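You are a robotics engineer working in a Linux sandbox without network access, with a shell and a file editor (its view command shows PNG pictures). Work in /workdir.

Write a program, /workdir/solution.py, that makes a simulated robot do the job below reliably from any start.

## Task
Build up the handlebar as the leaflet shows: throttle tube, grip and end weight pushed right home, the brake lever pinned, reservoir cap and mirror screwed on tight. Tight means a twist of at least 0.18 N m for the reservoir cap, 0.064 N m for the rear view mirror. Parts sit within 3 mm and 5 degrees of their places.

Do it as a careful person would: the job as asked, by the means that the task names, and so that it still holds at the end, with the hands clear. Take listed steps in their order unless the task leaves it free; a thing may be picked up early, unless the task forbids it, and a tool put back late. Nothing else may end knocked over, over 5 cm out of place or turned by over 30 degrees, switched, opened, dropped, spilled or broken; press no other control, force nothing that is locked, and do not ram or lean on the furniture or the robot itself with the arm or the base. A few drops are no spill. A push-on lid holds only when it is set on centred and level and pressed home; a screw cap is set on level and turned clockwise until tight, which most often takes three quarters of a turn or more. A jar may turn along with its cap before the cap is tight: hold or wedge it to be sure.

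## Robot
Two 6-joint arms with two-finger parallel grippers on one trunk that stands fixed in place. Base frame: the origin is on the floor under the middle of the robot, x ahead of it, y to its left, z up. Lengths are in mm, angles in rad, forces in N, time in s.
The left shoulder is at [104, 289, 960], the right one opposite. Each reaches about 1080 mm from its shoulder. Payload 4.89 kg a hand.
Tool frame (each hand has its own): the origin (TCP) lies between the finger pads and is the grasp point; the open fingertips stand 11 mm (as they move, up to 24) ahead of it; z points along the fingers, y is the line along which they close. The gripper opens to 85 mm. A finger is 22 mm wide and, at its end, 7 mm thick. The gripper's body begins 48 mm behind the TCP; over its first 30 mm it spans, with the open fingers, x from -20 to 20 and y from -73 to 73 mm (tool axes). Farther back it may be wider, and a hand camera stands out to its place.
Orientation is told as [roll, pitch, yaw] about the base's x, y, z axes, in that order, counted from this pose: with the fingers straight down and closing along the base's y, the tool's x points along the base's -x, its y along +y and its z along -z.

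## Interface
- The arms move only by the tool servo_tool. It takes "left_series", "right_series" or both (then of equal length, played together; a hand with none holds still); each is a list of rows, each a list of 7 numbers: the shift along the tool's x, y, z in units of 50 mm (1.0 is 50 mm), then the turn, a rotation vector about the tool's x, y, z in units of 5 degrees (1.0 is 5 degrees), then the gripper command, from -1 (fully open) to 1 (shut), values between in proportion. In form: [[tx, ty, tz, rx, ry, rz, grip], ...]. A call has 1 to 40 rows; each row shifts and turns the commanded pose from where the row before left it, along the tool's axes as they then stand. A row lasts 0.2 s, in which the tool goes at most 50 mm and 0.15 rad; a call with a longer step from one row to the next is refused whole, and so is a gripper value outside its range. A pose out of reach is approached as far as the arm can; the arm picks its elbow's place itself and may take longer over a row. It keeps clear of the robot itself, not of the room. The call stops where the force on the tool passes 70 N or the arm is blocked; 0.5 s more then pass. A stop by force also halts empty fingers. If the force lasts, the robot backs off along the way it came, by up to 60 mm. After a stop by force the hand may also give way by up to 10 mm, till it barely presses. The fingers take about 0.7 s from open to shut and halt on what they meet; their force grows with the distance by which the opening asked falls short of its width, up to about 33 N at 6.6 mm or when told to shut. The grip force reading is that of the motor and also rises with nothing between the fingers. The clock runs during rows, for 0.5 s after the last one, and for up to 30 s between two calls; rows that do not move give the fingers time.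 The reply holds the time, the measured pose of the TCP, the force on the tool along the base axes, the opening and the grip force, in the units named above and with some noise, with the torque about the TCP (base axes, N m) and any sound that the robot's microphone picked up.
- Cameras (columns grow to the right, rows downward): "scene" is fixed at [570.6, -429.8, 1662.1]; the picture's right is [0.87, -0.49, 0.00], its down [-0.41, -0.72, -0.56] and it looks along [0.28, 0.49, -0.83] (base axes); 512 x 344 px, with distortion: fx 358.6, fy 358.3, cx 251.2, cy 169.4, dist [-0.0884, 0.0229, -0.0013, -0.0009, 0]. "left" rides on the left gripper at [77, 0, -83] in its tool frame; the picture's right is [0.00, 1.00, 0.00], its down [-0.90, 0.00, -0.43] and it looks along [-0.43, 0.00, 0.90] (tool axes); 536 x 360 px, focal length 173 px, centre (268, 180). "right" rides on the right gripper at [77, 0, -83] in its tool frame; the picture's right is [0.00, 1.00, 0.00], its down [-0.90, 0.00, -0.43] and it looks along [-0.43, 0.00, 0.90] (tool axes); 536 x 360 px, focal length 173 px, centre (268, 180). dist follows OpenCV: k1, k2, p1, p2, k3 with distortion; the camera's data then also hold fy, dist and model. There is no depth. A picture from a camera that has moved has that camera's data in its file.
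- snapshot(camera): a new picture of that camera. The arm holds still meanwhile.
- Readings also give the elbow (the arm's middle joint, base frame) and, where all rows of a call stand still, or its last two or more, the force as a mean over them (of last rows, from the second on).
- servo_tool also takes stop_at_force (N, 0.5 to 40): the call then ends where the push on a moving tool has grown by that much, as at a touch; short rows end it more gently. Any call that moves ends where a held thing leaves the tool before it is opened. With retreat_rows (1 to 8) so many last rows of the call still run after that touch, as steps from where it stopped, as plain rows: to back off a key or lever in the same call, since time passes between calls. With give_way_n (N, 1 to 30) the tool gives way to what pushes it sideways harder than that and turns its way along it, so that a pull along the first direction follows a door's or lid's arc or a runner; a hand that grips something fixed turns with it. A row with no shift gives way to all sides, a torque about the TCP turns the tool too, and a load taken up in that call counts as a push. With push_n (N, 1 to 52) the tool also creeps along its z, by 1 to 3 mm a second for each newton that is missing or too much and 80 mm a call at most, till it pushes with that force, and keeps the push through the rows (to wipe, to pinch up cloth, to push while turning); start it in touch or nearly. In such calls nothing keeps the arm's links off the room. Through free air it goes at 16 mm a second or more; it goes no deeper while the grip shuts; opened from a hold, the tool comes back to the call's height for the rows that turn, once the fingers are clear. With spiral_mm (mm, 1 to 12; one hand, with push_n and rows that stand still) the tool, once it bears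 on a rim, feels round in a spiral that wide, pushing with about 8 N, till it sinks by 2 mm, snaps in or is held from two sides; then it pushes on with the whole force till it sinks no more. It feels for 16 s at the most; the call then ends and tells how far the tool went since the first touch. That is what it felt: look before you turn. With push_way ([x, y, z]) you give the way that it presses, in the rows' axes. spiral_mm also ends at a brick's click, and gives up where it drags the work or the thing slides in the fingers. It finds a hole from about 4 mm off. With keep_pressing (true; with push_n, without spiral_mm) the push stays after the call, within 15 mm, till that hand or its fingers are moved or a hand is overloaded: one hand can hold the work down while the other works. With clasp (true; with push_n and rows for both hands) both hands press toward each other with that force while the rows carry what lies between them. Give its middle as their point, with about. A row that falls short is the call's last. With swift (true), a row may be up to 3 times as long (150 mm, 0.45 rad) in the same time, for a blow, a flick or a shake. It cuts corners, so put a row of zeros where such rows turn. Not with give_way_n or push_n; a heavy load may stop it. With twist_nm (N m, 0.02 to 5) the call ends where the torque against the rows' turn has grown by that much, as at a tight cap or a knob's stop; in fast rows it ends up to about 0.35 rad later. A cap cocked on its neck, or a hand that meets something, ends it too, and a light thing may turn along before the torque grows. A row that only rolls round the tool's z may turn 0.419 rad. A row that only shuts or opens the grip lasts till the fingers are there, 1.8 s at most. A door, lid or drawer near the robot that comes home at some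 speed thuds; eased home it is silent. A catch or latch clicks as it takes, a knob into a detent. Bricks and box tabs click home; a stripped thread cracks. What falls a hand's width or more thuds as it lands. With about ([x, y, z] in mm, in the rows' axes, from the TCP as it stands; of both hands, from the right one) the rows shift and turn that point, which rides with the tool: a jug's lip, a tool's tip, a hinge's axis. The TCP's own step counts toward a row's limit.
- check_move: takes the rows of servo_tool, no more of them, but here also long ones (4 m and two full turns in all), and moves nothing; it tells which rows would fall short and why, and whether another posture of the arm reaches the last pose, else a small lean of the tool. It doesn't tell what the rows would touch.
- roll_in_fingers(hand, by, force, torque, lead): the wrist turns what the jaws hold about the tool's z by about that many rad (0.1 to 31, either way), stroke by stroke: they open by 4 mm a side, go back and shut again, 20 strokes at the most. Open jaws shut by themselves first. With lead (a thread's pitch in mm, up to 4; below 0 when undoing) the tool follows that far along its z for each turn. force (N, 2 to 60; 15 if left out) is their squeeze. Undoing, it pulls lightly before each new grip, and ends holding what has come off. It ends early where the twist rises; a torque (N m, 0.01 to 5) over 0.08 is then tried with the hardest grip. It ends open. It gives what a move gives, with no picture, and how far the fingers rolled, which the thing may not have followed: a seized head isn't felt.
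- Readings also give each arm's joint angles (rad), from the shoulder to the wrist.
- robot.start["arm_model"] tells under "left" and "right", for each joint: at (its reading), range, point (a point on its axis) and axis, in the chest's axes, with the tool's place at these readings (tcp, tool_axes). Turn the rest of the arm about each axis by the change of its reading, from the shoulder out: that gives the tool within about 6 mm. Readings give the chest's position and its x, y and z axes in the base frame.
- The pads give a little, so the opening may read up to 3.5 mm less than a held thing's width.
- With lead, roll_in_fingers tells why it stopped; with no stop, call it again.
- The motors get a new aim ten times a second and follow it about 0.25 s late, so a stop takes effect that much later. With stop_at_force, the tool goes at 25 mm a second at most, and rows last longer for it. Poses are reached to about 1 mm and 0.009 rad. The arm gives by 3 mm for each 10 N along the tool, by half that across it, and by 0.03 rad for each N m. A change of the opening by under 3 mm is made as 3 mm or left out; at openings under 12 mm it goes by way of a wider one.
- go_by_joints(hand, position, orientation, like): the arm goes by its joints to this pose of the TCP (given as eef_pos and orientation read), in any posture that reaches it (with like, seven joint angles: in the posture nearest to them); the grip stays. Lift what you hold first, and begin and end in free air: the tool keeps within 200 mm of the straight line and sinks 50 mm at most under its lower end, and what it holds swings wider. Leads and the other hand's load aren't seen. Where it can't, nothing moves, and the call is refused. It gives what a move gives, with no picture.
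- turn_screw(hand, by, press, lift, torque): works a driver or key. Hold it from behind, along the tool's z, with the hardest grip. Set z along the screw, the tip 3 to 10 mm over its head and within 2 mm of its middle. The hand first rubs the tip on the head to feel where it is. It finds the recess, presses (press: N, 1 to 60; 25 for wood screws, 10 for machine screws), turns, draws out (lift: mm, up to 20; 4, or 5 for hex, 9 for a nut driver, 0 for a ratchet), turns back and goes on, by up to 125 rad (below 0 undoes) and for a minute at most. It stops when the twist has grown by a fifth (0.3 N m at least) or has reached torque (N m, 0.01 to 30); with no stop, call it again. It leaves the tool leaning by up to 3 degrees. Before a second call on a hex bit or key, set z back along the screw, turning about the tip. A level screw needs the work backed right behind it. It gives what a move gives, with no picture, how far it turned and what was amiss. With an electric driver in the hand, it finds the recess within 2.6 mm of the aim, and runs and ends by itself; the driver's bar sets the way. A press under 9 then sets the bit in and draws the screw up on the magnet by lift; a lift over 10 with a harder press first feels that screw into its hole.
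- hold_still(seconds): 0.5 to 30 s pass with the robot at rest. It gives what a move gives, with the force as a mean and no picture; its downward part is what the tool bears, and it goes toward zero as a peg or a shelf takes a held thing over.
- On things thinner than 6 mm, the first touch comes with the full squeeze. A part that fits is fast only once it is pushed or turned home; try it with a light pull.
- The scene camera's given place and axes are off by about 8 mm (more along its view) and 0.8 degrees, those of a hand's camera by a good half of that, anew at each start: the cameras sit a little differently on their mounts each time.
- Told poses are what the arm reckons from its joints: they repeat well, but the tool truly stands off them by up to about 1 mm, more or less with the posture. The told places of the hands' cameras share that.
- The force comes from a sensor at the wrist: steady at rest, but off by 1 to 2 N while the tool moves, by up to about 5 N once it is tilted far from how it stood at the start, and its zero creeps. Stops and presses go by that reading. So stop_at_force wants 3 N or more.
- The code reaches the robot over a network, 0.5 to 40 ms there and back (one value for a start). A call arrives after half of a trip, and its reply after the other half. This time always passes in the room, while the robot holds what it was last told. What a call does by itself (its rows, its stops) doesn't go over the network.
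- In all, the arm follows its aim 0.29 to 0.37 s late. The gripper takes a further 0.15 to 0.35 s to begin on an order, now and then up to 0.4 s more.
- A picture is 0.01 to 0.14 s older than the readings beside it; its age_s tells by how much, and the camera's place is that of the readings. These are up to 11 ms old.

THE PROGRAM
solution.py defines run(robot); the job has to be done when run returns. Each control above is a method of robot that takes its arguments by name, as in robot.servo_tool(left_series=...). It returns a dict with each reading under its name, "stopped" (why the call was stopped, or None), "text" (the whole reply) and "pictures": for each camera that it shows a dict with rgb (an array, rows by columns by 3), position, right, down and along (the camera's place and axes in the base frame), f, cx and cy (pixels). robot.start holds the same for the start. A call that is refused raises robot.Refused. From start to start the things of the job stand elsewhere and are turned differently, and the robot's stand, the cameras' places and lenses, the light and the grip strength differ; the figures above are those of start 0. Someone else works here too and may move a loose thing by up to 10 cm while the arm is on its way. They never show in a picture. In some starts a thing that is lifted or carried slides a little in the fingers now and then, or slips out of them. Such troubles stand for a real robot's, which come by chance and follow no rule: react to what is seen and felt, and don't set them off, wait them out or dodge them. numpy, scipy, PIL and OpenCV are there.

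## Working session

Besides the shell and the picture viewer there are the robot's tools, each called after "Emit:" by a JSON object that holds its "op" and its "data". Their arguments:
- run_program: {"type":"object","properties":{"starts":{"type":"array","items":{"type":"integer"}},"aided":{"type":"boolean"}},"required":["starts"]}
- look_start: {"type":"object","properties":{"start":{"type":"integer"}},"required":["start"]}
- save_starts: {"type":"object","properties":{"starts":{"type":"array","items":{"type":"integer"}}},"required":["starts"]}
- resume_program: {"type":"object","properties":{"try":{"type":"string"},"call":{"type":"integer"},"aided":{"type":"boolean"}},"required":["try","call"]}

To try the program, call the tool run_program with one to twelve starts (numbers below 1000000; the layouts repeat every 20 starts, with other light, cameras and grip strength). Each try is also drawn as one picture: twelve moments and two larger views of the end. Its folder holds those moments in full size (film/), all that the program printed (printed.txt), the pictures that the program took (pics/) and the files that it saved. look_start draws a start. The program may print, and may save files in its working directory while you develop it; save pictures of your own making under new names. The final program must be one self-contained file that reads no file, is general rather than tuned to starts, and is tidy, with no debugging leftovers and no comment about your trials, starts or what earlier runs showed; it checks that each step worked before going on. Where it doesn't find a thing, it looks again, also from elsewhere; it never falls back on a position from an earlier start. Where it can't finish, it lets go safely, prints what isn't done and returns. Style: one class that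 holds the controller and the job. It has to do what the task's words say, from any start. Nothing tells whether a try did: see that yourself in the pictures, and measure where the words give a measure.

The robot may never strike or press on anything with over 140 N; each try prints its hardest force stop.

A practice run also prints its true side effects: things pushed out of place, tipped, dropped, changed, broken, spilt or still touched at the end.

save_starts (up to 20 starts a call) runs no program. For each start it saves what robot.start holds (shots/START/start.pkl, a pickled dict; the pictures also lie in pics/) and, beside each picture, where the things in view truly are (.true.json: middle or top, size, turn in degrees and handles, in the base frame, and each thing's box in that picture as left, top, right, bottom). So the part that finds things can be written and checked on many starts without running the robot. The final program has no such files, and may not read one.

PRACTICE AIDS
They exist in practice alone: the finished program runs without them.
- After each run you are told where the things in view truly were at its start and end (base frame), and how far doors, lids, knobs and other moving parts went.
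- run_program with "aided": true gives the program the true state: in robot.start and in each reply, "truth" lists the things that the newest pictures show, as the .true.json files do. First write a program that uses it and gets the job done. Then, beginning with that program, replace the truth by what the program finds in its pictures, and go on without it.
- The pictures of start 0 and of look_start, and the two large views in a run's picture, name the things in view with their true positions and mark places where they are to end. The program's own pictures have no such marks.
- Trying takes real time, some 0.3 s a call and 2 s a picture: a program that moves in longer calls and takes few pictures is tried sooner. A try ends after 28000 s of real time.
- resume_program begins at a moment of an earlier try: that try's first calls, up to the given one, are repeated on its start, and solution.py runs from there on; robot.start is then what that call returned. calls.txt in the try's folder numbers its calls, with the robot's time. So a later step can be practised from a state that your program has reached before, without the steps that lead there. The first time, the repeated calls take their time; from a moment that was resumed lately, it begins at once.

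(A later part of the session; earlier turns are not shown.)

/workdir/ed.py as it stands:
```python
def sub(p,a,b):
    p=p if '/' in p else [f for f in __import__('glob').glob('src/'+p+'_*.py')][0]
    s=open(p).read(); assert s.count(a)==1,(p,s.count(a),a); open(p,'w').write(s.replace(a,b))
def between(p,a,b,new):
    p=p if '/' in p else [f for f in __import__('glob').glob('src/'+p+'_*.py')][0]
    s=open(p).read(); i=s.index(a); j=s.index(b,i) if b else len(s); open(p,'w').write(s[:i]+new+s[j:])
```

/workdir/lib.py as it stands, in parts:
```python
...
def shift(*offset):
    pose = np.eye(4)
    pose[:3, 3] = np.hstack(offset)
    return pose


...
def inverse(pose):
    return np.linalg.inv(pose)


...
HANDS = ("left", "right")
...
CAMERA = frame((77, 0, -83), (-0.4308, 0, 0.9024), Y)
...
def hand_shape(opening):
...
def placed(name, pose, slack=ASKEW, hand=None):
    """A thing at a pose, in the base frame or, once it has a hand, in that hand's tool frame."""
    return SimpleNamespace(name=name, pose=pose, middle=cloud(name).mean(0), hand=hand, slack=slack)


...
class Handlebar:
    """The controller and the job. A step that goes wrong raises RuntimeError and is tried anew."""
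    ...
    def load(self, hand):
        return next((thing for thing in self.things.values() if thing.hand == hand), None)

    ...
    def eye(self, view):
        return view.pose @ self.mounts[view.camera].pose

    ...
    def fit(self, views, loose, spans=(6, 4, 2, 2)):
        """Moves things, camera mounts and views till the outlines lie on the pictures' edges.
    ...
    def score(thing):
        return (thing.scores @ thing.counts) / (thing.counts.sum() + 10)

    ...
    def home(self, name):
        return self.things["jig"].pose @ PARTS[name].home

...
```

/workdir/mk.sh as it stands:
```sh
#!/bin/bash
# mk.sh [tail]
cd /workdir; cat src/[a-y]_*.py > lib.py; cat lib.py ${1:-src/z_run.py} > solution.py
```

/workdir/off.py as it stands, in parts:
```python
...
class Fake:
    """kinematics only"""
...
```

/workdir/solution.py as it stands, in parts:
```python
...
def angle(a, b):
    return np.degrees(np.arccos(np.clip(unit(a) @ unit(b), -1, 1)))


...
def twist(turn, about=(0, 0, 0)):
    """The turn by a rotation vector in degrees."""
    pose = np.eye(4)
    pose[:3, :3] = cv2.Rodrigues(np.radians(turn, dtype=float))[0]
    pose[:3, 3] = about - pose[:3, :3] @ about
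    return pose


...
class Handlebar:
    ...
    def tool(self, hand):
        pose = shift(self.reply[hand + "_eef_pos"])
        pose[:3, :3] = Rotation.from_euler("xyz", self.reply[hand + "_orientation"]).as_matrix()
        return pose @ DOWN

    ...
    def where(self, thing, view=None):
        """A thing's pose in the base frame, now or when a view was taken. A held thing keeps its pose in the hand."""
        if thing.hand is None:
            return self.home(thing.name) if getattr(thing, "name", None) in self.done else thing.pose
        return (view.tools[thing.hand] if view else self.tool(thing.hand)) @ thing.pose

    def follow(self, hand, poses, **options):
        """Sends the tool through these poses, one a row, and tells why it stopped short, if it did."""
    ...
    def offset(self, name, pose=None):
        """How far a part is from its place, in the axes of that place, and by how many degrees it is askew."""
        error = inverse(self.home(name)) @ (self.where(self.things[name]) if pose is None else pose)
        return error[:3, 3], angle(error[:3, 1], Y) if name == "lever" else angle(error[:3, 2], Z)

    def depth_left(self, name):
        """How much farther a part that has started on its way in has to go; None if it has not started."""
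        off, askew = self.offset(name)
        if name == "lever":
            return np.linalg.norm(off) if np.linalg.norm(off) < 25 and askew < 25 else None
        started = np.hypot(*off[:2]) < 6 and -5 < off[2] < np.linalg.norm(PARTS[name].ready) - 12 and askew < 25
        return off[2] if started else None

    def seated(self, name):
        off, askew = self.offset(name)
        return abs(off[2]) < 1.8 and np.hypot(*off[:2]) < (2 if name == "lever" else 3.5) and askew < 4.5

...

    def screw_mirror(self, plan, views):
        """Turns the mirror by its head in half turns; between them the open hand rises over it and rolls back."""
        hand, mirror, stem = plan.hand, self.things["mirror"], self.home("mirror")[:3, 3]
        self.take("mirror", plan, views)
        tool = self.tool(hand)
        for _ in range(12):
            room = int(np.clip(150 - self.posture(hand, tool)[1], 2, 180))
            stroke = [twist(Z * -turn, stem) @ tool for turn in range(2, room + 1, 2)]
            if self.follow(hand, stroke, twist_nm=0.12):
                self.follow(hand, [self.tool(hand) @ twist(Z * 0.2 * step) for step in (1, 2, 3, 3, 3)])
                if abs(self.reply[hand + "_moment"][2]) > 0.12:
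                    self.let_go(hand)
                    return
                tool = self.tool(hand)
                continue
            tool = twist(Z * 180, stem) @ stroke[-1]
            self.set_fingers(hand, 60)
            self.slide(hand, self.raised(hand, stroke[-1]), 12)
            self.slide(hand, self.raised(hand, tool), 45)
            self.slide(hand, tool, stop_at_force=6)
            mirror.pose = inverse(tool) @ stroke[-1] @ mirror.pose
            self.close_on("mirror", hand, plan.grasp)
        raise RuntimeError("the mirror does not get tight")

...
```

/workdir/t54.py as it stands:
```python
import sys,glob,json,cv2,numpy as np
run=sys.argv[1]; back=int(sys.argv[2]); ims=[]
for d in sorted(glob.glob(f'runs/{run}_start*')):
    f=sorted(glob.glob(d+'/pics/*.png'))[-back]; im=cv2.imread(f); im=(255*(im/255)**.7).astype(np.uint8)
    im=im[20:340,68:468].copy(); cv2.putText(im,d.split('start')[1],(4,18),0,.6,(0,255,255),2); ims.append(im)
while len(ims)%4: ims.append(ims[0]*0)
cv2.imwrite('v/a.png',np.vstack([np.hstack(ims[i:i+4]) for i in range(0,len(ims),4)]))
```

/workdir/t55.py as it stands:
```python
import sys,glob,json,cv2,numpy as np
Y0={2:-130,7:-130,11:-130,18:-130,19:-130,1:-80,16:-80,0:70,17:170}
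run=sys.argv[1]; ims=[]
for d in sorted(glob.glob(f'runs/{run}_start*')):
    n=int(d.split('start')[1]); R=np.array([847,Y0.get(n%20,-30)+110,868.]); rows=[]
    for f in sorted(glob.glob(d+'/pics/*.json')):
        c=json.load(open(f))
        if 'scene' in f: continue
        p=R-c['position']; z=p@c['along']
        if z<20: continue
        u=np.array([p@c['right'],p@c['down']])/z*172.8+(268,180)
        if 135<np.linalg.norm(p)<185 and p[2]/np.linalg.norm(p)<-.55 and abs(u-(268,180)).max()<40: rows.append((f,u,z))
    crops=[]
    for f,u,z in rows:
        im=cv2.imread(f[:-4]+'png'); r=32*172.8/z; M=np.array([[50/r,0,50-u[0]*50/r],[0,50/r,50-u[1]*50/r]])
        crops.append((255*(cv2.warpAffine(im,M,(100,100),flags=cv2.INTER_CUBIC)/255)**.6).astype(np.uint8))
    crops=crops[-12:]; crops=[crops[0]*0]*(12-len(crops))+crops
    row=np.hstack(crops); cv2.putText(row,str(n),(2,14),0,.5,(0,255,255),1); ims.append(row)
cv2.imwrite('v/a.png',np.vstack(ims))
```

```bash
cd /workdir; cat t19.py; cat t56.py; ls runs/076_start156/pics | tail -24 | tr '\n' ' '; cat $(ls runs/076_start156/pics/*.json | tail -1); grep -n "class View" -A16 solution.py; grep -n "def snap" -A16 solution.py;  grep -n "def __init__" -A24 solution.py | tail -32; grep -n "def eye" -A6 solution.py
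```

```text
exec(open('off.py').read())
def load(run,i,n=9):
    h=Handlebar(Fake(n)); d=pickle.load(open(f'runs/{run}/v{i:03d}.pkl','rb')); st=d['state']
    h.things={k:SimpleNamespace(**t) for k,t in st['things'].items()}; h.wood=st['wood']; h.opening=st['opening']; vars(h).update(st.get('extra',{})); h.grasp={k:g and Grasp(*g) for k,g in st.get('grasp',h.grasp).items()}
    for k,p in st['mounts'].items(): h.mounts[k].pose=p
    return h,mkview(h,f'runs/{run}/v{i:03d}.pkl')
def V(h,run,i): return mkview(h,f'runs/{run}/v{i:03d}.pkl')
def why(h,name,stop,grasps=None,top=1):
  part=PARTS[name]
  for hand in HANDS:
    for gi,g in enumerate(grasps or part.grasps):
        st=h.stations(name,hand,g,*stop); best=None
        for cost,(tool,backed,away) in st[:12]:
            legs=[([tool,*h.line(hand,tool,backed,12)],g.opening),([tool,*h.line(hand,tool,away,25)],g.width)]
            gaps={k:round(min(h.clearance(hand,p,o,[(h.where(t),SHAPES[k])]) for p,o in legs),1) for k,t in h.things.items() if k!=name}
            if best is None or min(gaps.values())>best[0]: best=(min(gaps.values()),cost,tool,gaps)
        if best: print(hand[0],gi,len(st),round(best[1]),best[2][:3,2].round(1),{k:float(v) for k,v in best[3].items() if v<4})
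import sys,glob,json,cv2,numpy as np
d=sys.argv[1]; R=np.array(eval(sys.argv[2]),float); lo,hi=map(int,sys.argv[3:5]); rad=float(sys.argv[5]); crops=[]
for f in sorted(glob.glob(f'runs/{d}/pics/*.json')):
    n=int(f.split('/')[-1][:3])
    if not lo<=n<=hi or 'scene' in f: continue
    c=json.load(open(f)); p=R-c['position']; z=p@c['along']
    if z<20 or np.linalg.norm(p)>260: continue
    u=np.array([p@c['right'],p@c['down']])/z*172.8+(268,180)
    if not (0<u[0]<536 and 0<u[1]<360): continue
    im=cv2.imread(f[:-4]+'png'); r=rad*172.8/z; S=65; M=np.array([[S/r,0,S-u[0]*S/r],[0,S/r,S-u[1]*S/r]])
    k=(255*(cv2.warpAffine(im,M,(2*S,2*S),flags=cv2.INTER_CUBIC)/255)**.7).astype(np.uint8); cv2.putText(k,str(n),(2,12),0,.45,(0,0,255),1); crops.append(k)
while len(crops)%12: crops.append(crops[0]*0)
print(len(crops)); cv2.imwrite('v/a.png',np.vstack([np.hstack(crops[i:i+12]) for i in range(0,len(crops),12)]))
436_left.json 436_left.png 438_right.json 438_right.png 440_right.json 440_right.png 447_right.json 447_right.png 449_right.json 449_right.png 452_right.json 452_right.png 455_right.json 455_right.png 457_right.json 457_right.png 459_right.json 459_right.png 517_right.json 517_right.png 519_right.json 519_right.png 521_right.json 521_right.png {"position": [801.7, -149.4, 1118.9], "right": [-0.0043, 0.7058, 0.7084], "down": [0.9522, -0.2135, 0.2184], "along": [0.3054, 0.6755, -0.6711], "f": 172.8, "cx": 268.0, "cy": 180.0, "age_s": 0.055}628:    def snap(self, hand):
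629-        """A view: the hand camera's picture, with the arms as they stand."""
630-        rgb = self.robot.snapshot(camera=hand)["pictures"][hand]["rgb"].astype(np.float32)
631-        tools = {side: self.tool(side) for side in HANDS}
632-        arms = [(tools[hand], hand_shape(round(self.width(hand)))[:-3])]
633-        arms += self.arm(OTHER[hand], tools[OTHER[hand]], self.width(OTHER[hand]))
634-        return SimpleNamespace(rgb=rgb, camera=hand, tools=tools, arms=arms, pose=tools[hand], middle=np.zeros(3),
635-                               hand=None, maps=None)
636-
637-    def eye(self, view):
638-        return view.pose @ self.mounts[view.camera].pose
639-
640-    def project(self, view, points):
641-        """The pixels of points, their depths, and which of them lie in the picture."""
642-        local = carry(inverse(self.eye(view)), points)
643-        depth = np.maximum(local[..., 2], 1)
644-        centre = np.array([self.lens["cx"], self.lens["cy"]]) - 0.5
441:    def __init__(self, robot):
442-        self.robot = robot
443-        self.reply = dict(robot.start)
444-        self.lens = robot.start["pictures"]["left"]
445-        chest = shift(robot.start["chest position"])
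446-        self.shoulders = {hand: carry(chest, robot.start["arm_model"][hand]["point"][0]) for hand in HANDS}
447-        self.opening = {hand: 85 for hand in HANDS}
448-        self.mounts = {hand: SimpleNamespace(pose=CAMERA, middle=np.zeros(3), hand=hand) for hand in HANDS}
449-        self.wood = {hand: np.full(3, 128.0) for hand in HANDS}
450-        self.things = {}
451-        self.grasp = {hand: None for hand in HANDS}
452-        self.reserved = {hand: [] for hand in HANDS}
453-        self.done, self.tight = set(), set()
454-        self.origin = None
455-        self.uses, self.troubles = Counter(), Counter()
456-
457-    # ---- Readings and plain moves
458-
459-    def call(self, control, **arguments):
460-        """Works a control of the robot, keeps its readings and tells why it stopped short, if it did."""
461-        try:
462-            self.reply.update(control(**arguments))
463-        except self.robot.Refused as refusal:
464-            raise RuntimeError(f"a move was refused ({refusal})") from refusal
465-        return self.reply["stopped"]
637:    def eye(self, view):
638-        return view.pose @ self.mounts[view.camera].pose
639-
640-    def project(self, view, points):
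641-        """The pixels of points, their depths, and which of them lie in the picture."""
642-        local = carry(inverse(self.eye(view)), points)
643-        depth = np.maximum(local[..., 2], 1)
```

```bash
cd /workdir; cat > t59.py <<'P'
exec(open('off.py').read())
import sys, json
from multiprocessing import Pool
DY={2:-100,7:-100,11:-100,18:-100,19:-100,1:-50,16:-50,0:100,17:200}
def view(h,f):
    c=json.load(open(f)); hand=f.split('_')[-1][:-5]; E=np.eye(4); E[:3,:3]=np.array([c['right'],c['down'],c['along']]).T; E[:3,3]=c['position']
    T=E@inverse(CAMERA); rgb=cv2.imread(f[:-4]+'png')[...,::-1].astype(np.float32)
    return SimpleNamespace(rgb=rgb,camera=hand,tools={s:T for s in HANDS},arms=[(T,hand_shape(40)[:-3])],pose=T,middle=np.zeros(3),hand=None,maps=None)
def one(d):
    n=int(d.split('start')[1]); h=Handlebar(Fake(9)); B=shift(803.5,-30+DY.get(n%20,0),754)
    h.things={k:placed(k,B) for k in ('board','bench','holders','jig')}
    fs=sorted(glob.glob(d+'/pics/*.json')); out=[]
    for sel,dz in ((fs[-9:-6],4),(fs[-9:-5],4),(fs[-9:-3],4),(fs[-3:],0)):
        vs=[view(h,f) for f in sel]; t=placed('mirror',shift(Z*dz)@h.home('mirror')); h.fit(vs,[(t,(5,5,5,1,1,10))],(6,4,3,2,2))
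        e=inverse(h.home('mirror'))@t.pose; out.append(f"yaw {np.degrees(np.arctan2(e[1,0],e[0,0])):5.1f} z {e[2,3]:4.1f} s{h.score(t):.2f}")
    return n,out
with Pool(8) as p:
    for r in p.map(one,sorted(glob.glob('runs/076_*')+glob.glob('runs/073_*'))): print(*r)
P
time python3 t59.py
```

```text
132 ['yaw  -0.2 z  2.6 s0.63', 'yaw   0.1 z  2.1 s0.54', 'yaw  -0.3 z  0.8 s0.44', 'yaw  -0.2 z -1.1 s0.64']
133 ['yaw  -0.1 z  4.7 s0.52', 'yaw  -0.4 z  4.9 s0.46', 'yaw   0.9 z  4.3 s0.39', 'yaw   0.2 z  1.0 s0.51']
134 ['yaw   0.3 z  1.7 s0.59', 'yaw   0.3 z  1.6 s0.49', 'yaw   0.3 z -1.2 s0.45', 'yaw   0.2 z -1.8 s0.59']
135 ['yaw  -0.8 z  7.1 s0.53', 'yaw   0.5 z  6.3 s0.44', 'yaw   0.3 z  6.2 s0.41', 'yaw  -0.6 z  3.0 s0.52']
136 ['yaw   0.1 z  1.9 s0.58', 'yaw  -0.9 z  1.2 s0.50', 'yaw  -0.5 z  0.4 s0.49', 'yaw   0.1 z -1.8 s0.57']
137 ['yaw  -0.6 z  5.0 s0.61', 'yaw  -0.6 z  5.1 s0.48', 'yaw  -0.5 z  6.4 s0.39', 'yaw  -0.4 z  1.4 s0.60']
138 ['yaw   0.1 z  1.8 s0.56', 'yaw   0.3 z  2.0 s0.56', 'yaw   0.2 z  1.5 s0.57', 'yaw   0.1 z -1.6 s0.56']
139 ['yaw   0.4 z  1.8 s0.51', 'yaw  -0.3 z  1.1 s0.46', 'yaw  -0.0 z  1.2 s0.49', 'yaw   0.6 z -2.3 s0.49']
140 ['yaw  -0.3 z  2.3 s0.52', 'yaw  -0.3 z  2.3 s0.42', 'yaw  -0.3 z  3.2 s0.38', 'yaw   2.7 z -1.6 s0.48']
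141 ['yaw   0.8 z  2.8 s0.59', 'yaw   0.7 z  2.7 s0.52', 'yaw   0.1 z  1.8 s0.46', 'yaw   0.5 z -1.3 s0.59']
142 ['yaw  -0.7 z  2.3 s0.55', 'yaw   1.0 z  3.8 s0.41', 'yaw   0.3 z  3.8 s0.41', 'yaw  -0.7 z -1.4 s0.55']
143 ['yaw   0.1 z  3.8 s0.53', 'yaw  -3.2 z  6.4 s0.37', 'yaw   0.3 z  7.8 s0.49', 'yaw  -0.2 z  0.0 s0.52']
150 ['yaw  -0.4 z  4.5 s0.58', 'yaw  -0.3 z  9.8 s0.33', 'yaw  -0.4 z  3.5 s0.44', 'yaw  -0.6 z  1.0 s0.60']
151 ['yaw  -0.4 z -0.6 s0.45', 'yaw  -4.4 z -2.3 s0.29', 'yaw   0.1 z -4.8 s0.43', 'yaw  -0.3 z -4.1 s0.43']
152 ['yaw  -0.3 z  5.4 s0.58', 'yaw  -0.1 z  4.7 s0.51', 'yaw  -0.7 z  4.1 s0.38', 'yaw  -0.0 z  1.8 s0.57']
153 ['yaw   0.2 z  3.0 s0.62', 'yaw  -0.0 z  3.4 s0.61', 'yaw   0.2 z  3.1 s0.65', 'yaw  -0.1 z -0.8 s0.62']
154 ['yaw   0.2 z  2.6 s0.64', 'yaw   0.8 z  2.3 s0.50', 'yaw   0.2 z  1.6 s0.51', 'yaw   0.3 z -1.4 s0.63']
155 ['yaw   0.1 z  4.3 s0.60', 'yaw   0.2 z  4.2 s0.57', 'yaw  -0.3 z  3.7 s0.53', 'yaw  -0.1 z  0.3 s0.59']
156 ['yaw  -1.0 z  1.7 s0.57', 'yaw  -1.0 z  1.6 s0.52', 'yaw  -1.3 z  1.3 s0.36', 'yaw   4.5 z -2.4 s0.54']
157 ['yaw   0.7 z  3.8 s0.60', 'yaw   1.1 z  3.7 s0.50', 'yaw  -0.0 z  4.0 s0.42', 'yaw   0.0 z  0.1 s0.53']
158 ['yaw  -1.6 z  1.3 s0.45', 'yaw  -1.9 z  1.0 s0.36', 'yaw  -0.3 z -1.9 s0.33', 'yaw  -0.5 z -1.9 s0.47']
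159 ['yaw  -0.8 z  1.7 s0.51', 'yaw  -1.9 z  0.8 s0.46', 'yaw  -1.4 z  1.0 s0.46', 'yaw  -0.7 z -2.8 s0.49']
160 ['yaw   0.9 z  3.7 s0.46', 'yaw  -0.5 z  5.0 s0.41', 'yaw   0.4 z -0.3 s0.42', 'yaw   0.7 z -0.4 s0.45']
161 ['yaw  -1.3 z  1.6 s0.55', 'yaw  -1.2 z  1.7 s0.55', 'yaw  -1.3 z  0.9 s0.56', 'yaw  -1.3 z -2.3 s0.54']
real	0m19.015s
user	0m36.353s
sys	0m0.798s
```

```bash
cd /workdir; for d in runs/076_start15[0-9] runs/076_start16* runs/073_start14[0-3] runs/073_start13[68]; do python3 - $d <<'P'
import sys,glob
d=sys.argv[1]; L=[l.split() for l in open(d+'/calls.txt') if l[0].isdigit()]
sn=[i for i,l in enumerate(L) if l[3]=='snapshot']; a,b=sn[-4],sn[-3]
print(d[-3:],sorted(glob.glob(d+'/pics/*.png'))[-4].split('_')[-1][0],L[a][0],' '.join(f"{float(L[i][1])-float(L[i-1][1]):.1f}" for i in range(a+1,b)))
P
done; grep -n "def stations" -A26 solution.py
```

```text
150 l 413 1.9 8.3 1.7 2.0 5.5 2.9 2.0 8.7 8.7 2.7 2.2 1.9 5.5 3.0 2.0 8.7 8.7 2.7 2.0 1.9 5.5 3.1 1.7 8.7 8.7 2.7 2.0 1.9 5.5 3.0 1.8 8.7 8.7 2.7 1.8 1.9 5.5 3.0 1.7 9.5 8.7 2.8 1.7 1.9 5.5 3.0 2.0 8.7 5.3 1.7 2.0 1.9 3.7
151 r 407 1.9 4.9 2.1 2.0 5.5 3.0 2.1 8.7 8.8 2.7 2.3 2.0 5.5 3.0 2.0 8.7 8.7 2.8 1.9 1.9 5.5 3.1 1.9 8.7 8.8 2.7 1.9 2.0 5.5 3.0 2.0 14.3 8.7 2.7 1.8 1.9 5.5 3.1 1.9 8.7 8.8 2.7 1.7 1.9 5.6 3.0 1.9 9.7 8.6 2.7 1.7 1.9 3.9
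152 l 477 1.8 8.3 2.4 1.9 5.4 2.9 1.8 8.7 8.6 2.7 2.2 1.9 5.4 2.9 1.8 9.1 8.6 2.7 2.2 1.9 5.4 3.0 1.8 8.7 8.6 2.7 2.4 1.9 5.4 3.0 1.8 8.7 8.6 3.5 2.7 1.9 5.4 2.9 1.9 8.6 8.7 2.6 2.3 2.0 5.5 2.9 1.9 13.8 4.4 1.7 1.6 1.9 3.5
153 l 478 1.9 8.5 1.8 1.9 5.5 3.0 2.0 8.7 8.7 2.7 2.8 1.9 5.6 2.9 1.9 11.2 8.7 2.7 2.8 1.9 5.5 3.0 2.1 8.8 8.7 2.7 2.2 1.9 5.5 3.0 1.9 8.8 8.7 2.7 1.7 2.0 5.5 3.0 2.1 8.8 8.7 2.7 1.7 2.0 5.5 2.9 1.8 8.7 4.5 1.7 1.5 1.9 3.7
154 l 404 1.6 8.3 1.7 1.9 5.5 3.0 1.9 9.1 8.7 2.7 2.8 1.9 5.5 3.0 1.9 8.7 8.7 2.7 2.8 1.9 5.5 3.0 1.9 8.7 8.7 2.7 2.2 1.9 5.5 3.0 1.7 8.7 8.7 2.7 2.1 1.9 5.5 3.0 1.9 8.7 9.7 2.7 2.7 1.9 5.5 3.0 1.9 8.7 4.5 1.7 1.5 1.9 3.6
155 l 493 1.8 8.3 2.5 1.8 5.5 2.9 1.9 10.2 8.7 2.6 2.3 1.9 5.4 2.9 1.9 8.6 9.6 2.6 2.8 1.9 5.4 3.0 1.8 8.7 8.6 2.7 2.0 1.9 5.4 3.0 1.8 10.8 8.7 2.6 2.8 1.8 5.5 2.9 1.9 8.6 8.7 2.7 1.8 1.9 5.4 2.9 1.9 9.5 4.9 2.5 1.5 1.9 3.5
156 r 412 1.9 4.5 1.8 1.9 5.5 3.1 1.9 8.8 8.7 2.7 2.4 1.9 5.5 3.2 1.7 13.9 8.8 2.7 1.9 1.9 5.6 3.1 1.7 9.1 8.9 2.7 1.7 1.9 5.6 3.1 1.9 8.7 8.7 2.8 1.7 1.9 5.5 3.1 1.9 9.7 8.7 2.8 3.0 2.0 5.5 3.3 2.1 9.7 7.3 2.7 1.5 1.9 4.6
157 l 420 2.2 6.9 1.7 1.8 5.5 3.0 1.6 8.7 8.7 2.6 2.3 1.9 5.5 2.9 1.8 8.7 8.7 2.6 2.1 1.9 5.5 2.9 1.9 8.7 8.6 2.7 2.3 1.9 5.4 3.0 1.9 8.6 8.7 2.7 2.1 1.8 5.5 3.0 2.0 8.7 8.7 2.6 2.3 1.9 5.4 3.0 1.7 8.7 6.2 1.7 1.8 1.9 3.6
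158 r 715 1.8 4.8 1.7 1.8 5.5 2.9 1.8 8.7 8.6 2.7 1.8 1.9 5.4 2.9 1.8 8.7 9.5 3.5 2.5 1.9 5.4 2.9 1.8 8.7 8.6 2.7 1.8 1.9 5.4 2.9 1.7 8.6 8.7 2.6 2.2 1.9 5.4 3.0 1.8 8.7 9.5 3.5 2.7 1.9 5.4 2.9 1.9 8.6 7.4 1.6 1.6 1.7 1.4 1.9 3.7
159 r 496 1.6 4.8 1.8 1.9 5.4 2.8 1.8 8.6 8.6 2.6 2.1 1.8 5.4 3.0 1.8 8.6 8.6 2.6 1.6 1.8 5.4 2.9 1.6 8.7 8.6 2.6 1.6 1.8 5.4 2.8 1.8 9.9 8.6 3.4 2.9 2.1 5.4 2.9 1.8 9.5 8.6 2.6 2.6 1.8 5.5 2.8 2.0 8.6 8.7 1.6 1.6 1.8 3.7
160 l 434 1.6 7.7 1.6 1.9 5.4 3.1 1.8 9.0 8.7 2.9 2.1 1.9 5.4 2.9 1.7 8.6 8.7 2.6 2.1 1.8 5.5 2.9 1.7 8.7 8.6 2.6 2.3 1.8 5.5 3.0 1.6 8.6 8.7 2.6 2.1 1.8 5.5 2.9 1.7 8.7 8.6 2.7 1.6 1.9 5.4 2.9 1.6 8.7 5.9 1.7 1.6 1.8 3.7
161 r 444 1.8 4.4 2.0 1.8 5.5 3.0 1.6 15.0 8.7 2.6 2.5 1.8 5.4 3.1 1.8 8.6 8.7 2.6 2.0 1.9 5.4 3.0 1.7 11.0 8.6 2.7 1.6 1.8 5.5 2.9 1.9 11.0 8.6 2.7 1.8 1.8 5.5 3.0 1.6 8.7 8.6 2.6 1.9 1.8 5.4 3.1 1.6 9.9 8.3 1.6 1.6 1.9 3.7
140 l 427 1.6 7.7 1.7 1.9 5.4 3.0 2.1 8.6 8.7 2.7 2.7 1.9 5.4 3.0 1.9 8.7 8.6 2.7 2.1 1.8 5.5 3.0 1.9 8.6 8.7 2.7 2.5 1.9 5.4 3.0 1.8 8.7 8.7 2.7 1.6 1.9 5.5 2.9 1.9 8.6 8.7 2.7 1.9 1.8 5.5 3.0 1.6 8.7 5.1 1.7 1.7 1.9 3.6
141 r 419 2.0 4.7 1.6 1.9 5.4 3.1 1.6 8.7 8.6 2.6 2.1 1.8 5.5 3.0 1.6 10.3 8.6 2.7 2.2 1.9 5.4 3.0 1.7 9.8 8.6 2.7 1.8 1.9 5.4 3.0 1.8 8.7 8.6 2.7 2.0 1.9 5.4 3.0 1.7 9.9 8.6 2.7 2.7 1.8 5.5 3.0 1.9 8.6 9.0 1.6 2.1 1.6 4.5
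142 r 444 2.2 4.9 2.1 1.9 5.5 3.0 1.9 8.7 8.7 2.7 2.2 1.9 5.5 2.9 2.5 8.7 8.7 2.7 1.9 1.9 5.5 3.1 1.9 8.7 8.7 3.6 2.9 1.9 5.5 3.0 1.7 8.7 8.7 2.8 2.5 1.9 5.5 3.0 2.0 8.7 8.7 2.7 1.7 1.9 5.5 2.9 1.9 8.8 8.7 1.7 1.5 1.9 4.5
143 l 440 1.9 8.3 1.9 1.8 5.5 2.9 1.9 8.7 8.6 2.7 1.8 1.9 5.4 2.9 1.9 8.7 8.6 2.7 2.2 1.9 5.5 2.9 2.1 8.6 8.7 2.6 2.3 1.9 5.5 2.9 1.8 9.1 8.7 2.6 2.3 1.9 5.4 3.0 1.9 8.7 8.6 2.7 1.8 1.9 5.4 2.9 2.1 8.7 4.0 1.6 1.5 1.9 3.6
136 r 432 2.0 4.4 1.7 1.9 5.5 3.1 1.9 8.7 8.7 2.7 2.1 1.9 5.4 3.2 1.7 8.6 8.7 3.7 2.6 1.9 5.5 3.0 1.9 8.7 8.7 2.6 1.9 1.9 5.5 3.1 1.9 8.7 8.7 2.7 2.3 1.9 5.5 3.1 1.9 8.7 8.7 2.7 2.3 1.9 5.4 3.1 2.1 10.3 1.7 9.9 2.2 1.7 1.7 1.6 4.2
138 r 517 1.7 4.8 1.8 1.8 5.4 2.9 1.8 8.6 8.6 2.6 2.3 1.8 5.4 2.9 2.0 9.1 8.6 2.6 2.6 1.8 5.4 3.0 2.0 13.0 8.6 2.6 1.8 1.8 5.5 2.9 1.8 8.6 9.5 2.6 2.4 1.8 5.4 2.9 1.8 8.7 8.6 2.6 1.8 1.8 5.4 2.9 1.8 8.7 7.4 1.6 1.7 1.6 1.4 1.8 3.8
926:    def stations(self, name, hand, grasp, pose, away, tilt=None):
927-        """Ways to stand at a part, the cheapest first: the tool at the part, backed off, and with the part moved away.
928-
929-        tilt is the lean from the vertical that the tool must have, if it must have one.
930-        """
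931-        found = []
932-        for turn in turns(name, pose):
933-            tool = turn @ grasp.pose
934-            off = abs(angle(tool[:3, 2], -Z) - (tilt or 0))
935-            if off < (75 if tilt is None else 5):
936-                tools = [tool, tool @ shift(Z * -STANDOFF), shift(away) @ tool]
937-                if self.spare(hand, tools[::2]) > 0:
938-                    cost = 0.6 * off + abs(self.posture(hand, tool)[1]) / 12 + 2 * max(25 - self.spare(hand, tools), 0)
939-                    found.append((cost, tools))
940-        return sorted(found, key=lambda station: station[0])
941-
942-    def room(self, hand, legs, ignore):
943-        """The least gap on some legs, each poses and an opening. Brushing the leaflet, which is light, counts for less."""
944-        groups = self.obstacles(hand, (*ignore, "leaflet", OTHER[hand])), [(self.things["leaflet"].pose, SHAPES["leaflet"])]
945-        hard, soft = (min(self.clearance(hand, poses, opening, group) for poses, opening in legs) for group in groups)
946-        return min(hard, max(soft, soft / 4))
947-
948-    def roomiest(self, name, hand, grasp, stations, least):
949-        """Of some stations, the cheapest that leaves the arm the least gap, where little room counts as a cost."""
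950-        best = (np.inf, None)
951-        ground = [(self.things[floor].pose, SHAPES[floor]) for floor in ("board", "bench")]
952-        for cost, (tool, backed, away) in stations:
```

```bash
cd /workdir; cat > /tmp/e.py <<'P'
from ed import *
sub('g', '''            if self.follow(hand, stroke, twist_nm=0.12):
                self.follow(hand, [self.tool(hand) @ twist(Z * 0.2 * step) for step in (1, 2, 3, 3, 3)])
                if abs(self.reply[hand + "_moment"][2]) > 0.12:
''', '''            if self.follow(hand, stroke, twist_nm=0.12):
                if self.nip_up(hand) > 0.12:
''')
sub('g', '''    def screw_mirror(self, plan, views):
''', '''    def nip_up(self, hand):
        """Turns on bit by bit while the twist is neither slight nor firm, and gives the twist."""
        for _ in range(14):
            self.follow(hand, [self.tool(hand) @ twist(Z * 0.2 * step) for step in (1, 2, 3, 3, 3)])
            torque = abs(self.reply[hand + "_moment"][2])
            if not 0.05 < torque < 0.21:
                break
        return torque

    def screw_mirror(self, plan, views):
''')
sub('g', '''        off, askew = self.offset(name)
        return abs(off[2]) < 1.8''', '''        off, askew = self.offset(name)
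        if name == "mirror":
            facing = angle(self.where(self.things[name])[:3, 0], self.home(name)[:3, 0])
            askew = max(askew, min(facing, 180 - facing))
        return abs(off[2]) < 1.8''')
P
python3 /tmp/e.py; ./mk.sh; python3 lint.py; diff final_v3.py solution.py; grep -n "seated(" solution.py; grep -h -A0 '^   F' runs/072_*/log.txt | awk '{print $NF}' | tr -d ']' | awk '$1>0.04||$1<-0.04' | sort | tr '\n' ' '; cat > t60.py <<'P'
exec(open('off.py').read())
h=Handlebar(Fake(9)); B=shift(803.5,-30,754); h.things={k:placed(k,B) for k in ('board','bench','holders','jig')}
for yaw in (0,2,4,5,179,-6): h.things['mirror']=placed('mirror',h.home('mirror')@twist(Z*yaw)); print(yaw,h.seated('mirror'),end='; ')
P
python3 t60.py; cp solution.py final_v4.py; md5sum solution.py
```

```text
unused ['__init__']
undefined set()
self? set()
blank runs [] tight defs []
1163a1164,1166
>         if name == "mirror":
>             facing = angle(self.where(self.things[name])[:3, 0], self.home(name)[:3, 0])
>             askew = max(askew, min(facing, 180 - facing))
1536a1540,1548
>     def nip_up(self, hand):
>         """Turns on bit by bit while the twist is neither slight nor firm, and gives the twist."""
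>         for _ in range(14):
>             self.follow(hand, [self.tool(hand) @ twist(Z * 0.2 * step) for step in (1, 2, 3, 3, 3)])
>             torque = abs(self.reply[hand + "_moment"][2])
>             if not 0.05 < torque < 0.21:
>                 break
>         return torque
> 
1546,1547c1558
<                 self.follow(hand, [self.tool(hand) @ twist(Z * 0.2 * step) for step in (1, 2, 3, 3, 3)])
<                 if abs(self.reply[hand + "_moment"][2]) > 0.12:
---
>                 if self.nip_up(hand) > 0.12:
1162:    def seated(self, name):
1624:                if self.seated(name) and name not in SCREWED - self.tight:
-- -- -- -- -- -- -- -- -- -- -- -- -- -- -- -- -- -- -- -- -- -- -- -0.14 0.05 0.21 0.25 0.25 0.26 0.26 0.27 0.27 0.28 0.28 0.28 0.29 0.3 0.3 0 True; 2 True; 4 True; 5 False; 179 True; -6 False; 210f3a4050d7d3c35fce25df22018be5  solution.py
```

```bash
cd /workdir; grep -B1 -A1 '^   F.*\(-0.14\|0.05\)\]$' runs/072_*/log.txt | cut -c1-170; grep -h -A1 '^   F' runs/07[02]_*/log.txt runs/06*/log.txt | grep -B1 'let_go off' | grep '^   F' | awk '{print $NF}' | tr -d ']' | awk '$1>0.04||$1<-0.04' | sort | tr '\n' ' '
```

```text
runs/072_start118/log.txt-[428 v152 943s] mirror feed True off [ 0.7 -0.1  1.8] 0.3 s.55/83,.26/207,.35/183 l w15.9 F[ 2.7 -2.4 -0.5]
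runs/072_start118/log.txt:   F [ 2.7 -2.4 -0.5] [0.09, 0.17, -0.14]
runs/072_start118/log.txt-[430 v152 947s] mirror let_go off [ 0.7 -0.1  1.8] 0.3 s.55/83,.26/207,.35/183
--
runs/072_start119/log.txt-[471 v174 1036s] mirror feed True off [ 1.2 -0.3  2.2] 0.2 s.59/95,.30/208,.44/175 l w15.9 F[-0.2  1.4  0. ]
runs/072_start119/log.txt:   F [-0.2  1.4  0. ] [-0.26, -0.1, 0.05]
runs/072_start119/log.txt-[473 v174 1040s] mirror let_go off [ 1.2 -0.3  2.2] 0.2 s.59/95,.30/208,.44/175
-0.05 -0.09 -0.14 0.05 0.05 0.05 0.05 0.05 0.05 0.07 0.07 0.08 0.11 0.15 0.15 0.18 0.21 0.22 0.22 0.24 0.25 0.25 0.26 0.26 0.26 0.26 0.27 0.27 0.27 0.27 0.27 0.27 0.28 0.28 0.28 0.28 0.28 0.28 0.28 0.28 0.28 0.28 0.28 0.28 0.28 0.29 0.29 0.29 0.29 0.29 0.29 0.3 0.3 0.3 0.3 0.3 0.31 0.31 0.32 0.35 
```

Emit:
{"op": "run_program", "data": {"starts": [162,163,164,165,166,167,168,169,176,180]}}

```text
start 162: the program ran to its end; ended at 1124 s after 491 calls; force stops 0; side effects: none; picture: runs/077_start162/film.png
truly, at the start (base frame, mm): throttle tube middle [709.0, -388.0, 782.0], turned -38.0 degrees; rubber grip middle [709.0, 100.0, 786.0], turned -120.0 degrees; bar end weight middle [689.0, -226.0, 776.0], turned -92.0 degrees; brake lever middle [911.0, -365.0, 770.0], turned -90.0 degrees; rubber diaphragm middle [792.0, 83.0, 760.0], turned 144.0 degrees; diaphragm plate middle [802.0, 273.0, 745.0], turned -21.0 degrees; reservoir cap middle [870.0, 125.0, 763.0], turned -132.0 degrees; rear view mirror middle [929.0, 165.0, 835.0], turned -90.0 degrees; handlebar board middle [804.0, -130.0, 761.0], turned -90.0 degrees; handlebar middle [819.0, -104.0, 812.0], turned -90.0 degrees
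truly, at the end (base frame, mm): rubber grip middle [802.0, -185.0, 833.0], turned 180.0 degrees; bar end weight middle [802.0, -244.0, 833.0], turned 90.0 degrees; brake lever middle [853.0, -149.0, 832.0], turned -90.0 degrees; pivot pin middle [842.0, -79.0, 839.0], turned -47.0 degrees; reservoir cap middle [847.0, -19.0, 871.0], turned -149.0 degrees; rear view mirror middle [803.0, -50.0, 937.0], turned -90.0 degrees
Trying anew: the right hand did not get where it was sent (stopped in row 7 (right hand): the held thing left the tool; the commanded pose is now the measured one).

start 163: the program ran to its end; ended at 1244 s after 504 calls; force stops 0; side effects: none; picture: runs/077_start163/film.png
truly, at the start (base frame, mm): throttle tube middle [709.0, -288.0, 782.0], turned -33.0 degrees; rubber grip middle [709.0, 200.0, 786.0], turned -122.0 degrees; bar end weight middle [689.0, -126.0, 776.0], turned -92.0 degrees; brake lever middle [911.0, -265.0, 770.0], turned -90.0 degrees; pivot pin middle [962.0, -172.0, 760.0], turned 159.0 degrees; rubber diaphragm middle [633.0, 224.0, 756.0], turned -3.0 degrees; diaphragm plate middle [812.0, 353.0, 745.0], turned 56.0 degrees; reservoir cap middle [835.0, 207.0, 763.0], turned 39.0 degrees; rear view mirror middle [929.0, 265.0, 835.0], turned -90.0 degrees; handlebar middle [819.0, -4.0, 812.0], turned -90.0 degrees
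truly, at the end (base frame, mm): rubber grip middle [804.0, -85.0, 833.0], turned 49.0 degrees; bar end weight middle [804.0, -144.0, 833.0], turned 90.0 degrees; brake lever middle [854.0, -50.0, 832.0], turned -91.0 degrees; pivot pin middle [843.0, 20.0, 839.0], turned 176.0 degrees; reservoir cap middle [848.0, 80.0, 871.0], turned 63.0 degrees; rear view mirror middle [804.0, 49.0, 937.0], turned -90.0 degrees
Trying anew: the pin is not in the right hand.

start 164: the program ran to its end; ended at 1164 s after 512 calls; force stops 0; side effects: none; picture: runs/077_start164/film.png
truly, at the start (base frame, mm): throttle tube middle [709.0, -288.0, 782.0], turned -34.0 degrees; rubber grip middle [709.0, 200.0, 786.0], turned -122.0 degrees; bar end weight middle [689.0, -126.0, 776.0], turned -92.0 degrees; brake lever middle [911.0, -265.0, 770.0], turned -90.0 degrees; pivot pin middle [957.0, -104.0, 760.0], turned 149.0 degrees; rubber diaphragm middle [632.0, 263.0, 755.0], turned -83.0 degrees; diaphragm plate middle [765.0, 299.0, 759.0], turned 94.0 degrees; reservoir cap middle [867.0, 219.0, 763.0], turned 4.0 degrees; rear view mirror middle [929.0, 265.0, 835.0], turned -90.0 degrees
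truly, at the end (base frame, mm): rubber grip middle [804.0, -85.0, 833.0], turned 131.0 degrees; bar end weight middle [804.0, -144.0, 833.0], turned 90.0 degrees; brake lever middle [855.0, -50.0, 832.0], turned -90.0 degrees; pivot pin middle [844.0, 20.0, 839.0], turned 155.0 degrees; reservoir cap middle [848.0, 80.0, 871.0], turned -26.0 degrees; rear view mirror middle [804.0, 49.0, 937.0], turned -90.0 degrees

start 165: the program ran to its end; ended at 1105 s after 465 calls; force stops 0; side effects: none; picture: runs/077_start165/film.png
truly, at the start (base frame, mm): throttle tube middle [709.0, -288.0, 782.0], turned -39.0 degrees; rubber grip middle [709.0, 200.0, 786.0], turned -120.0 degrees; bar end weight middle [689.0, -126.0, 776.0], turned -93.0 degrees; brake lever middle [911.0, -265.0, 770.0], turned -90.0 degrees; pivot pin middle [962.0, -107.0, 760.0], turned 85.0 degrees; rubber diaphragm middle [937.0, 175.0, 760.0], turned 76.0 degrees; diaphragm plate middle [714.0, 325.0, 759.0], turned 153.0 degrees; reservoir cap middle [853.0, 209.0, 763.0], turned -169.0 degrees; rear view mirror middle [929.0, 265.0, 835.0], turned -90.0 degrees
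truly, at the end (base frame, mm): rubber grip middle [804.0, -86.0, 833.0], turned 51.0 degrees; bar end weight middle [804.0, -145.0, 833.0], turned 90.0 degrees; brake lever middle [854.0, -50.0, 832.0], turned -91.0 degrees; pivot pin middle [844.0, 20.0, 839.0], turned 41.0 degrees; reservoir cap middle [848.0, 80.0, 871.0], turned 180.0 degrees; rear view mirror middle [804.0, 49.0, 937.0], turned -90.0 degrees

start 166: the program ran to its end; ended at 1150 s after 526 calls; force stops 0; side effects: none; picture: runs/077_start166/film.png
truly, at the start (base frame, mm): throttle tube middle [709.0, -288.0, 782.0], turned -39.0 degrees; rubber grip middle [709.0, 200.0, 786.0], turned -120.0 degrees; bar end weight middle [689.0, -126.0, 776.0], turned -92.0 degrees; brake lever middle [911.0, -265.0, 770.0], turned -90.0 degrees; pivot pin middle [960.0, -124.0, 760.0], turned -147.0 degrees; rubber diaphragm middle [642.0, 260.0, 760.0], turned 79.0 degrees; diaphragm plate middle [843.0, 317.0, 759.0], turned -171.0 degrees; reservoir cap middle [864.0, 249.0, 763.0], turned 152.0 degrees; rear view mirror middle [929.0, 265.0, 835.0], turned -90.0 degrees; handlebar middle [819.0, -4.0, 812.0], turned -90.0 degrees
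truly, at the end (base frame, mm): rubber grip middle [803.0, -85.0, 833.0], turned 131.0 degrees; bar end weight middle [803.0, -144.0, 834.0], turned 3.0 degrees; brake lever middle [853.0, -50.0, 832.0], turned -91.0 degrees; pivot pin middle [843.0, 21.0, 839.0], turned -178.0 degrees; reservoir cap middle [847.0, 80.0, 871.0], turned 115.0 degrees; rear view mirror middle [803.0, 49.0, 937.0], turned -90.0 degrees
Trying anew: the weight is not in the right hand.

start 167: the program ran to its end; ended at 1391 s after 632 calls; force stops 0; side effects: none; picture: runs/077_start167/film.png
truly, at the start (base frame, mm): throttle tube middle [709.0, -388.0, 782.0], turned -33.0 degrees; rubber grip middle [709.0, 100.0, 786.0], turned -122.0 degrees; bar end weight middle [689.0, -226.0, 776.0], turned -92.0 degrees; brake lever middle [911.0, -365.0, 770.0], turned -90.0 degrees; pivot pin middle [939.0, -212.0, 760.0], turned -54.0 degrees; rubber diaphragm middle [718.0, 237.0, 755.0], turned -115.0 degrees; diaphragm plate middle [876.0, 195.0, 759.0], turned -170.0 degrees; reservoir cap middle [869.0, 95.0, 763.0], turned -90.0 degrees; rear view mirror middle [929.0, 165.0, 835.0], turned -90.0 degrees; handlebar middle [819.0, -104.0, 812.0], turned -90.0 degrees; handlebar board middle [804.0, -130.0, 761.0], turned -90.0 degrees
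truly, at the end (base frame, mm): rubber grip middle [804.0, -185.0, 833.0], turned 178.0 degrees; bar end weight middle [804.0, -244.0, 833.0], turned 90.0 degrees; brake lever middle [855.0, -150.0, 832.0], turned -91.0 degrees; pivot pin middle [844.0, -80.0, 839.0], turned -146.0 degrees; reservoir cap middle [848.0, -20.0, 871.0], turned -117.0 degrees; rear view mirror middle [804.0, -51.0, 937.0], turned -90.0 degrees
Trying anew: the diaphragm does not go in.

start 168: the program ran to its end; ended at 1132 s after 487 calls; force stops 0; side effects: none; picture: runs/077_start168/film.png
truly, at the start (base frame, mm): throttle tube middle [709.0, -288.0, 782.0], turned -40.0 degrees; rubber grip middle [709.0, 200.0, 786.0], turned -119.0 degrees; bar end weight middle [689.0, -126.0, 776.0], turned -93.0 degrees; brake lever middle [911.0, -265.0, 770.0], turned -90.0 degrees; rubber diaphragm middle [823.0, 374.0, 746.0], turned 80.0 degrees; diaphragm plate middle [645.0, 134.0, 759.0], turned -64.0 degrees; reservoir cap middle [850.0, 238.0, 763.0], turned -58.0 degrees; rear view mirror middle [929.0, 265.0, 835.0], turned -90.0 degrees
truly, at the end (base frame, mm): rubber grip middle [804.0, -85.0, 833.0], turned 180.0 degrees; bar end weight middle [804.0, -144.0, 833.0], turned 90.0 degrees; brake lever middle [855.0, -49.0, 832.0], turned -90.0 degrees; pivot pin middle [844.0, 21.0, 839.0], turned 16.0 degrees; reservoir cap middle [848.0, 80.0, 871.0], turned -29.0 degrees; rear view mirror middle [804.0, 49.0, 937.0], turned -90.0 degrees
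Trying anew: the right hand did not get where it was sent (stopped in row 9 (right hand): the held thing left the tool; the commanded pose is now the measured one).
Trying anew: the diaphragm is not in the left hand.

start 169: the program ran to its end; ended at 1028 s after 443 calls; force stops 0; side effects: none; picture: runs/077_start169/film.png
truly, at the start (base frame, mm): throttle tube middle [709.0, -288.0, 782.0], turned -39.0 degrees; rubber grip middle [709.0, 200.0, 786.0], turned -119.0 degrees; bar end weight middle [689.0, -126.0, 776.0], turned -93.0 degrees; brake lever middle [911.0, -265.0, 770.0], turned -90.0 degrees; pivot pin middle [974.0, -115.0, 756.0], turned -118.0 degrees; rubber diaphragm middle [777.0, 249.0, 760.0], turned -164.0 degrees; diaphragm plate middle [813.0, 320.0, 759.0], turned 178.0 degrees; reservoir cap middle [869.0, 195.0, 763.0], turned -90.0 degrees; rear view mirror middle [929.0, 265.0, 835.0], turned -90.0 degrees; handlebar middle [819.0, -4.0, 812.0], turned -90.0 degrees
truly, at the end (base frame, mm): rubber grip middle [803.0, -86.0, 833.0], turned 132.0 degrees; bar end weight middle [803.0, -145.0, 833.0], turned 90.0 degrees; brake lever middle [854.0, -50.0, 832.0], turned -90.0 degrees; pivot pin middle [843.0, 20.0, 839.0], turned -118.0 degrees; reservoir cap middle [847.0, 79.0, 871.0], turned -110.0 degrees; rear view mirror middle [803.0, 48.0, 937.0], turned -90.0 degrees

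start 176: the program ran to its end; ended at 1114 s after 491 calls; force stops 0; side effects: none; picture: runs/077_start176/film.png
truly, at the start (base frame, mm): throttle tube middle [709.0, -338.0, 782.0], turned -33.0 degrees; rubber grip middle [709.0, 150.0, 786.0], turned -122.0 degrees; bar end weight middle [689.0, -176.0, 776.0], turned -92.0 degrees; brake lever middle [911.0, -315.0, 770.0], turned -90.0 degrees; pivot pin middle [913.0, -107.0, 760.0], turned 40.0 degrees; rubber diaphragm middle [694.0, 274.0, 760.0], turned 112.0 degrees; diaphragm plate middle [774.0, 293.0, 748.0], turned -168.0 degrees; reservoir cap middle [869.0, 145.0, 763.0], turned -90.0 degrees; rear view mirror middle [929.0, 215.0, 835.0], turned -90.0 degrees; handlebar middle [819.0, -54.0, 812.0], turned -90.0 degrees; handlebar board middle [804.0, -80.0, 761.0], turned -90.0 degrees
truly, at the end (base frame, mm): rubber grip middle [804.0, -135.0, 833.0], turned 131.0 degrees; bar end weight middle [804.0, -194.0, 833.0], turned 90.0 degrees; brake lever middle [855.0, -99.0, 832.0], turned -91.0 degrees; pivot pin middle [844.0, -29.0, 839.0], turned 101.0 degrees; reservoir cap middle [848.0, 31.0, 871.0], turned -116.0 degrees; rear view mirror middle [804.0, 0.0, 937.0], turned -90.0 degrees
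Trying anew: the right hand did not get where it was sent (stopped in row 6 (right hand): the held thing left the tool; the commanded pose is now the measured one).

start 180: the program ran to its end; ended at 1082 s after 461 calls; force stops 0; side effects: none; picture: runs/077_start180/film.png
truly, at the start (base frame, mm): throttle tube middle [709.0, -188.0, 782.0], turned -39.0 degrees; rubber grip middle [709.0, 300.0, 786.0], turned -119.0 degrees; bar end weight middle [689.0, -26.0, 776.0], turned -93.0 degrees; brake lever middle [911.0, -165.0, 770.0], turned -90.0 degrees; rubber diaphragm middle [915.0, 468.0, 746.0], turned -140.0 degrees; diaphragm plate middle [793.0, 416.0, 759.0], turned -26.0 degrees; reservoir cap middle [835.0, 324.0, 763.0], turned -99.0 degrees; rear view mirror middle [929.0, 365.0, 835.0], turned -90.0 degrees
truly, at the end (base frame, mm): rubber grip middle [804.0, 14.0, 833.0], turned 46.0 degrees; bar end weight middle [804.0, -45.0, 834.0], turned 10.0 degrees; brake lever middle [854.0, 50.0, 832.0], turned -90.0 degrees; pivot pin middle [843.0, 120.0, 839.0], turned 48.0 degrees; reservoir cap middle [848.0, 180.0, 871.0], turned -125.0 degrees; rear view mirror middle [804.0, 149.0, 937.0], turned -90.0 degrees
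```

```bash
cd /workdir; cmp solution.py final_v4.py && echo same; python3 t54.py 077 3; cp v/a.png v/end.png; timeout 60 python3 t55.py 077; for s in 166 180; do ls runs/077_start$s/pics/*.png | wc -l; done
```

```text
same
167
150
```

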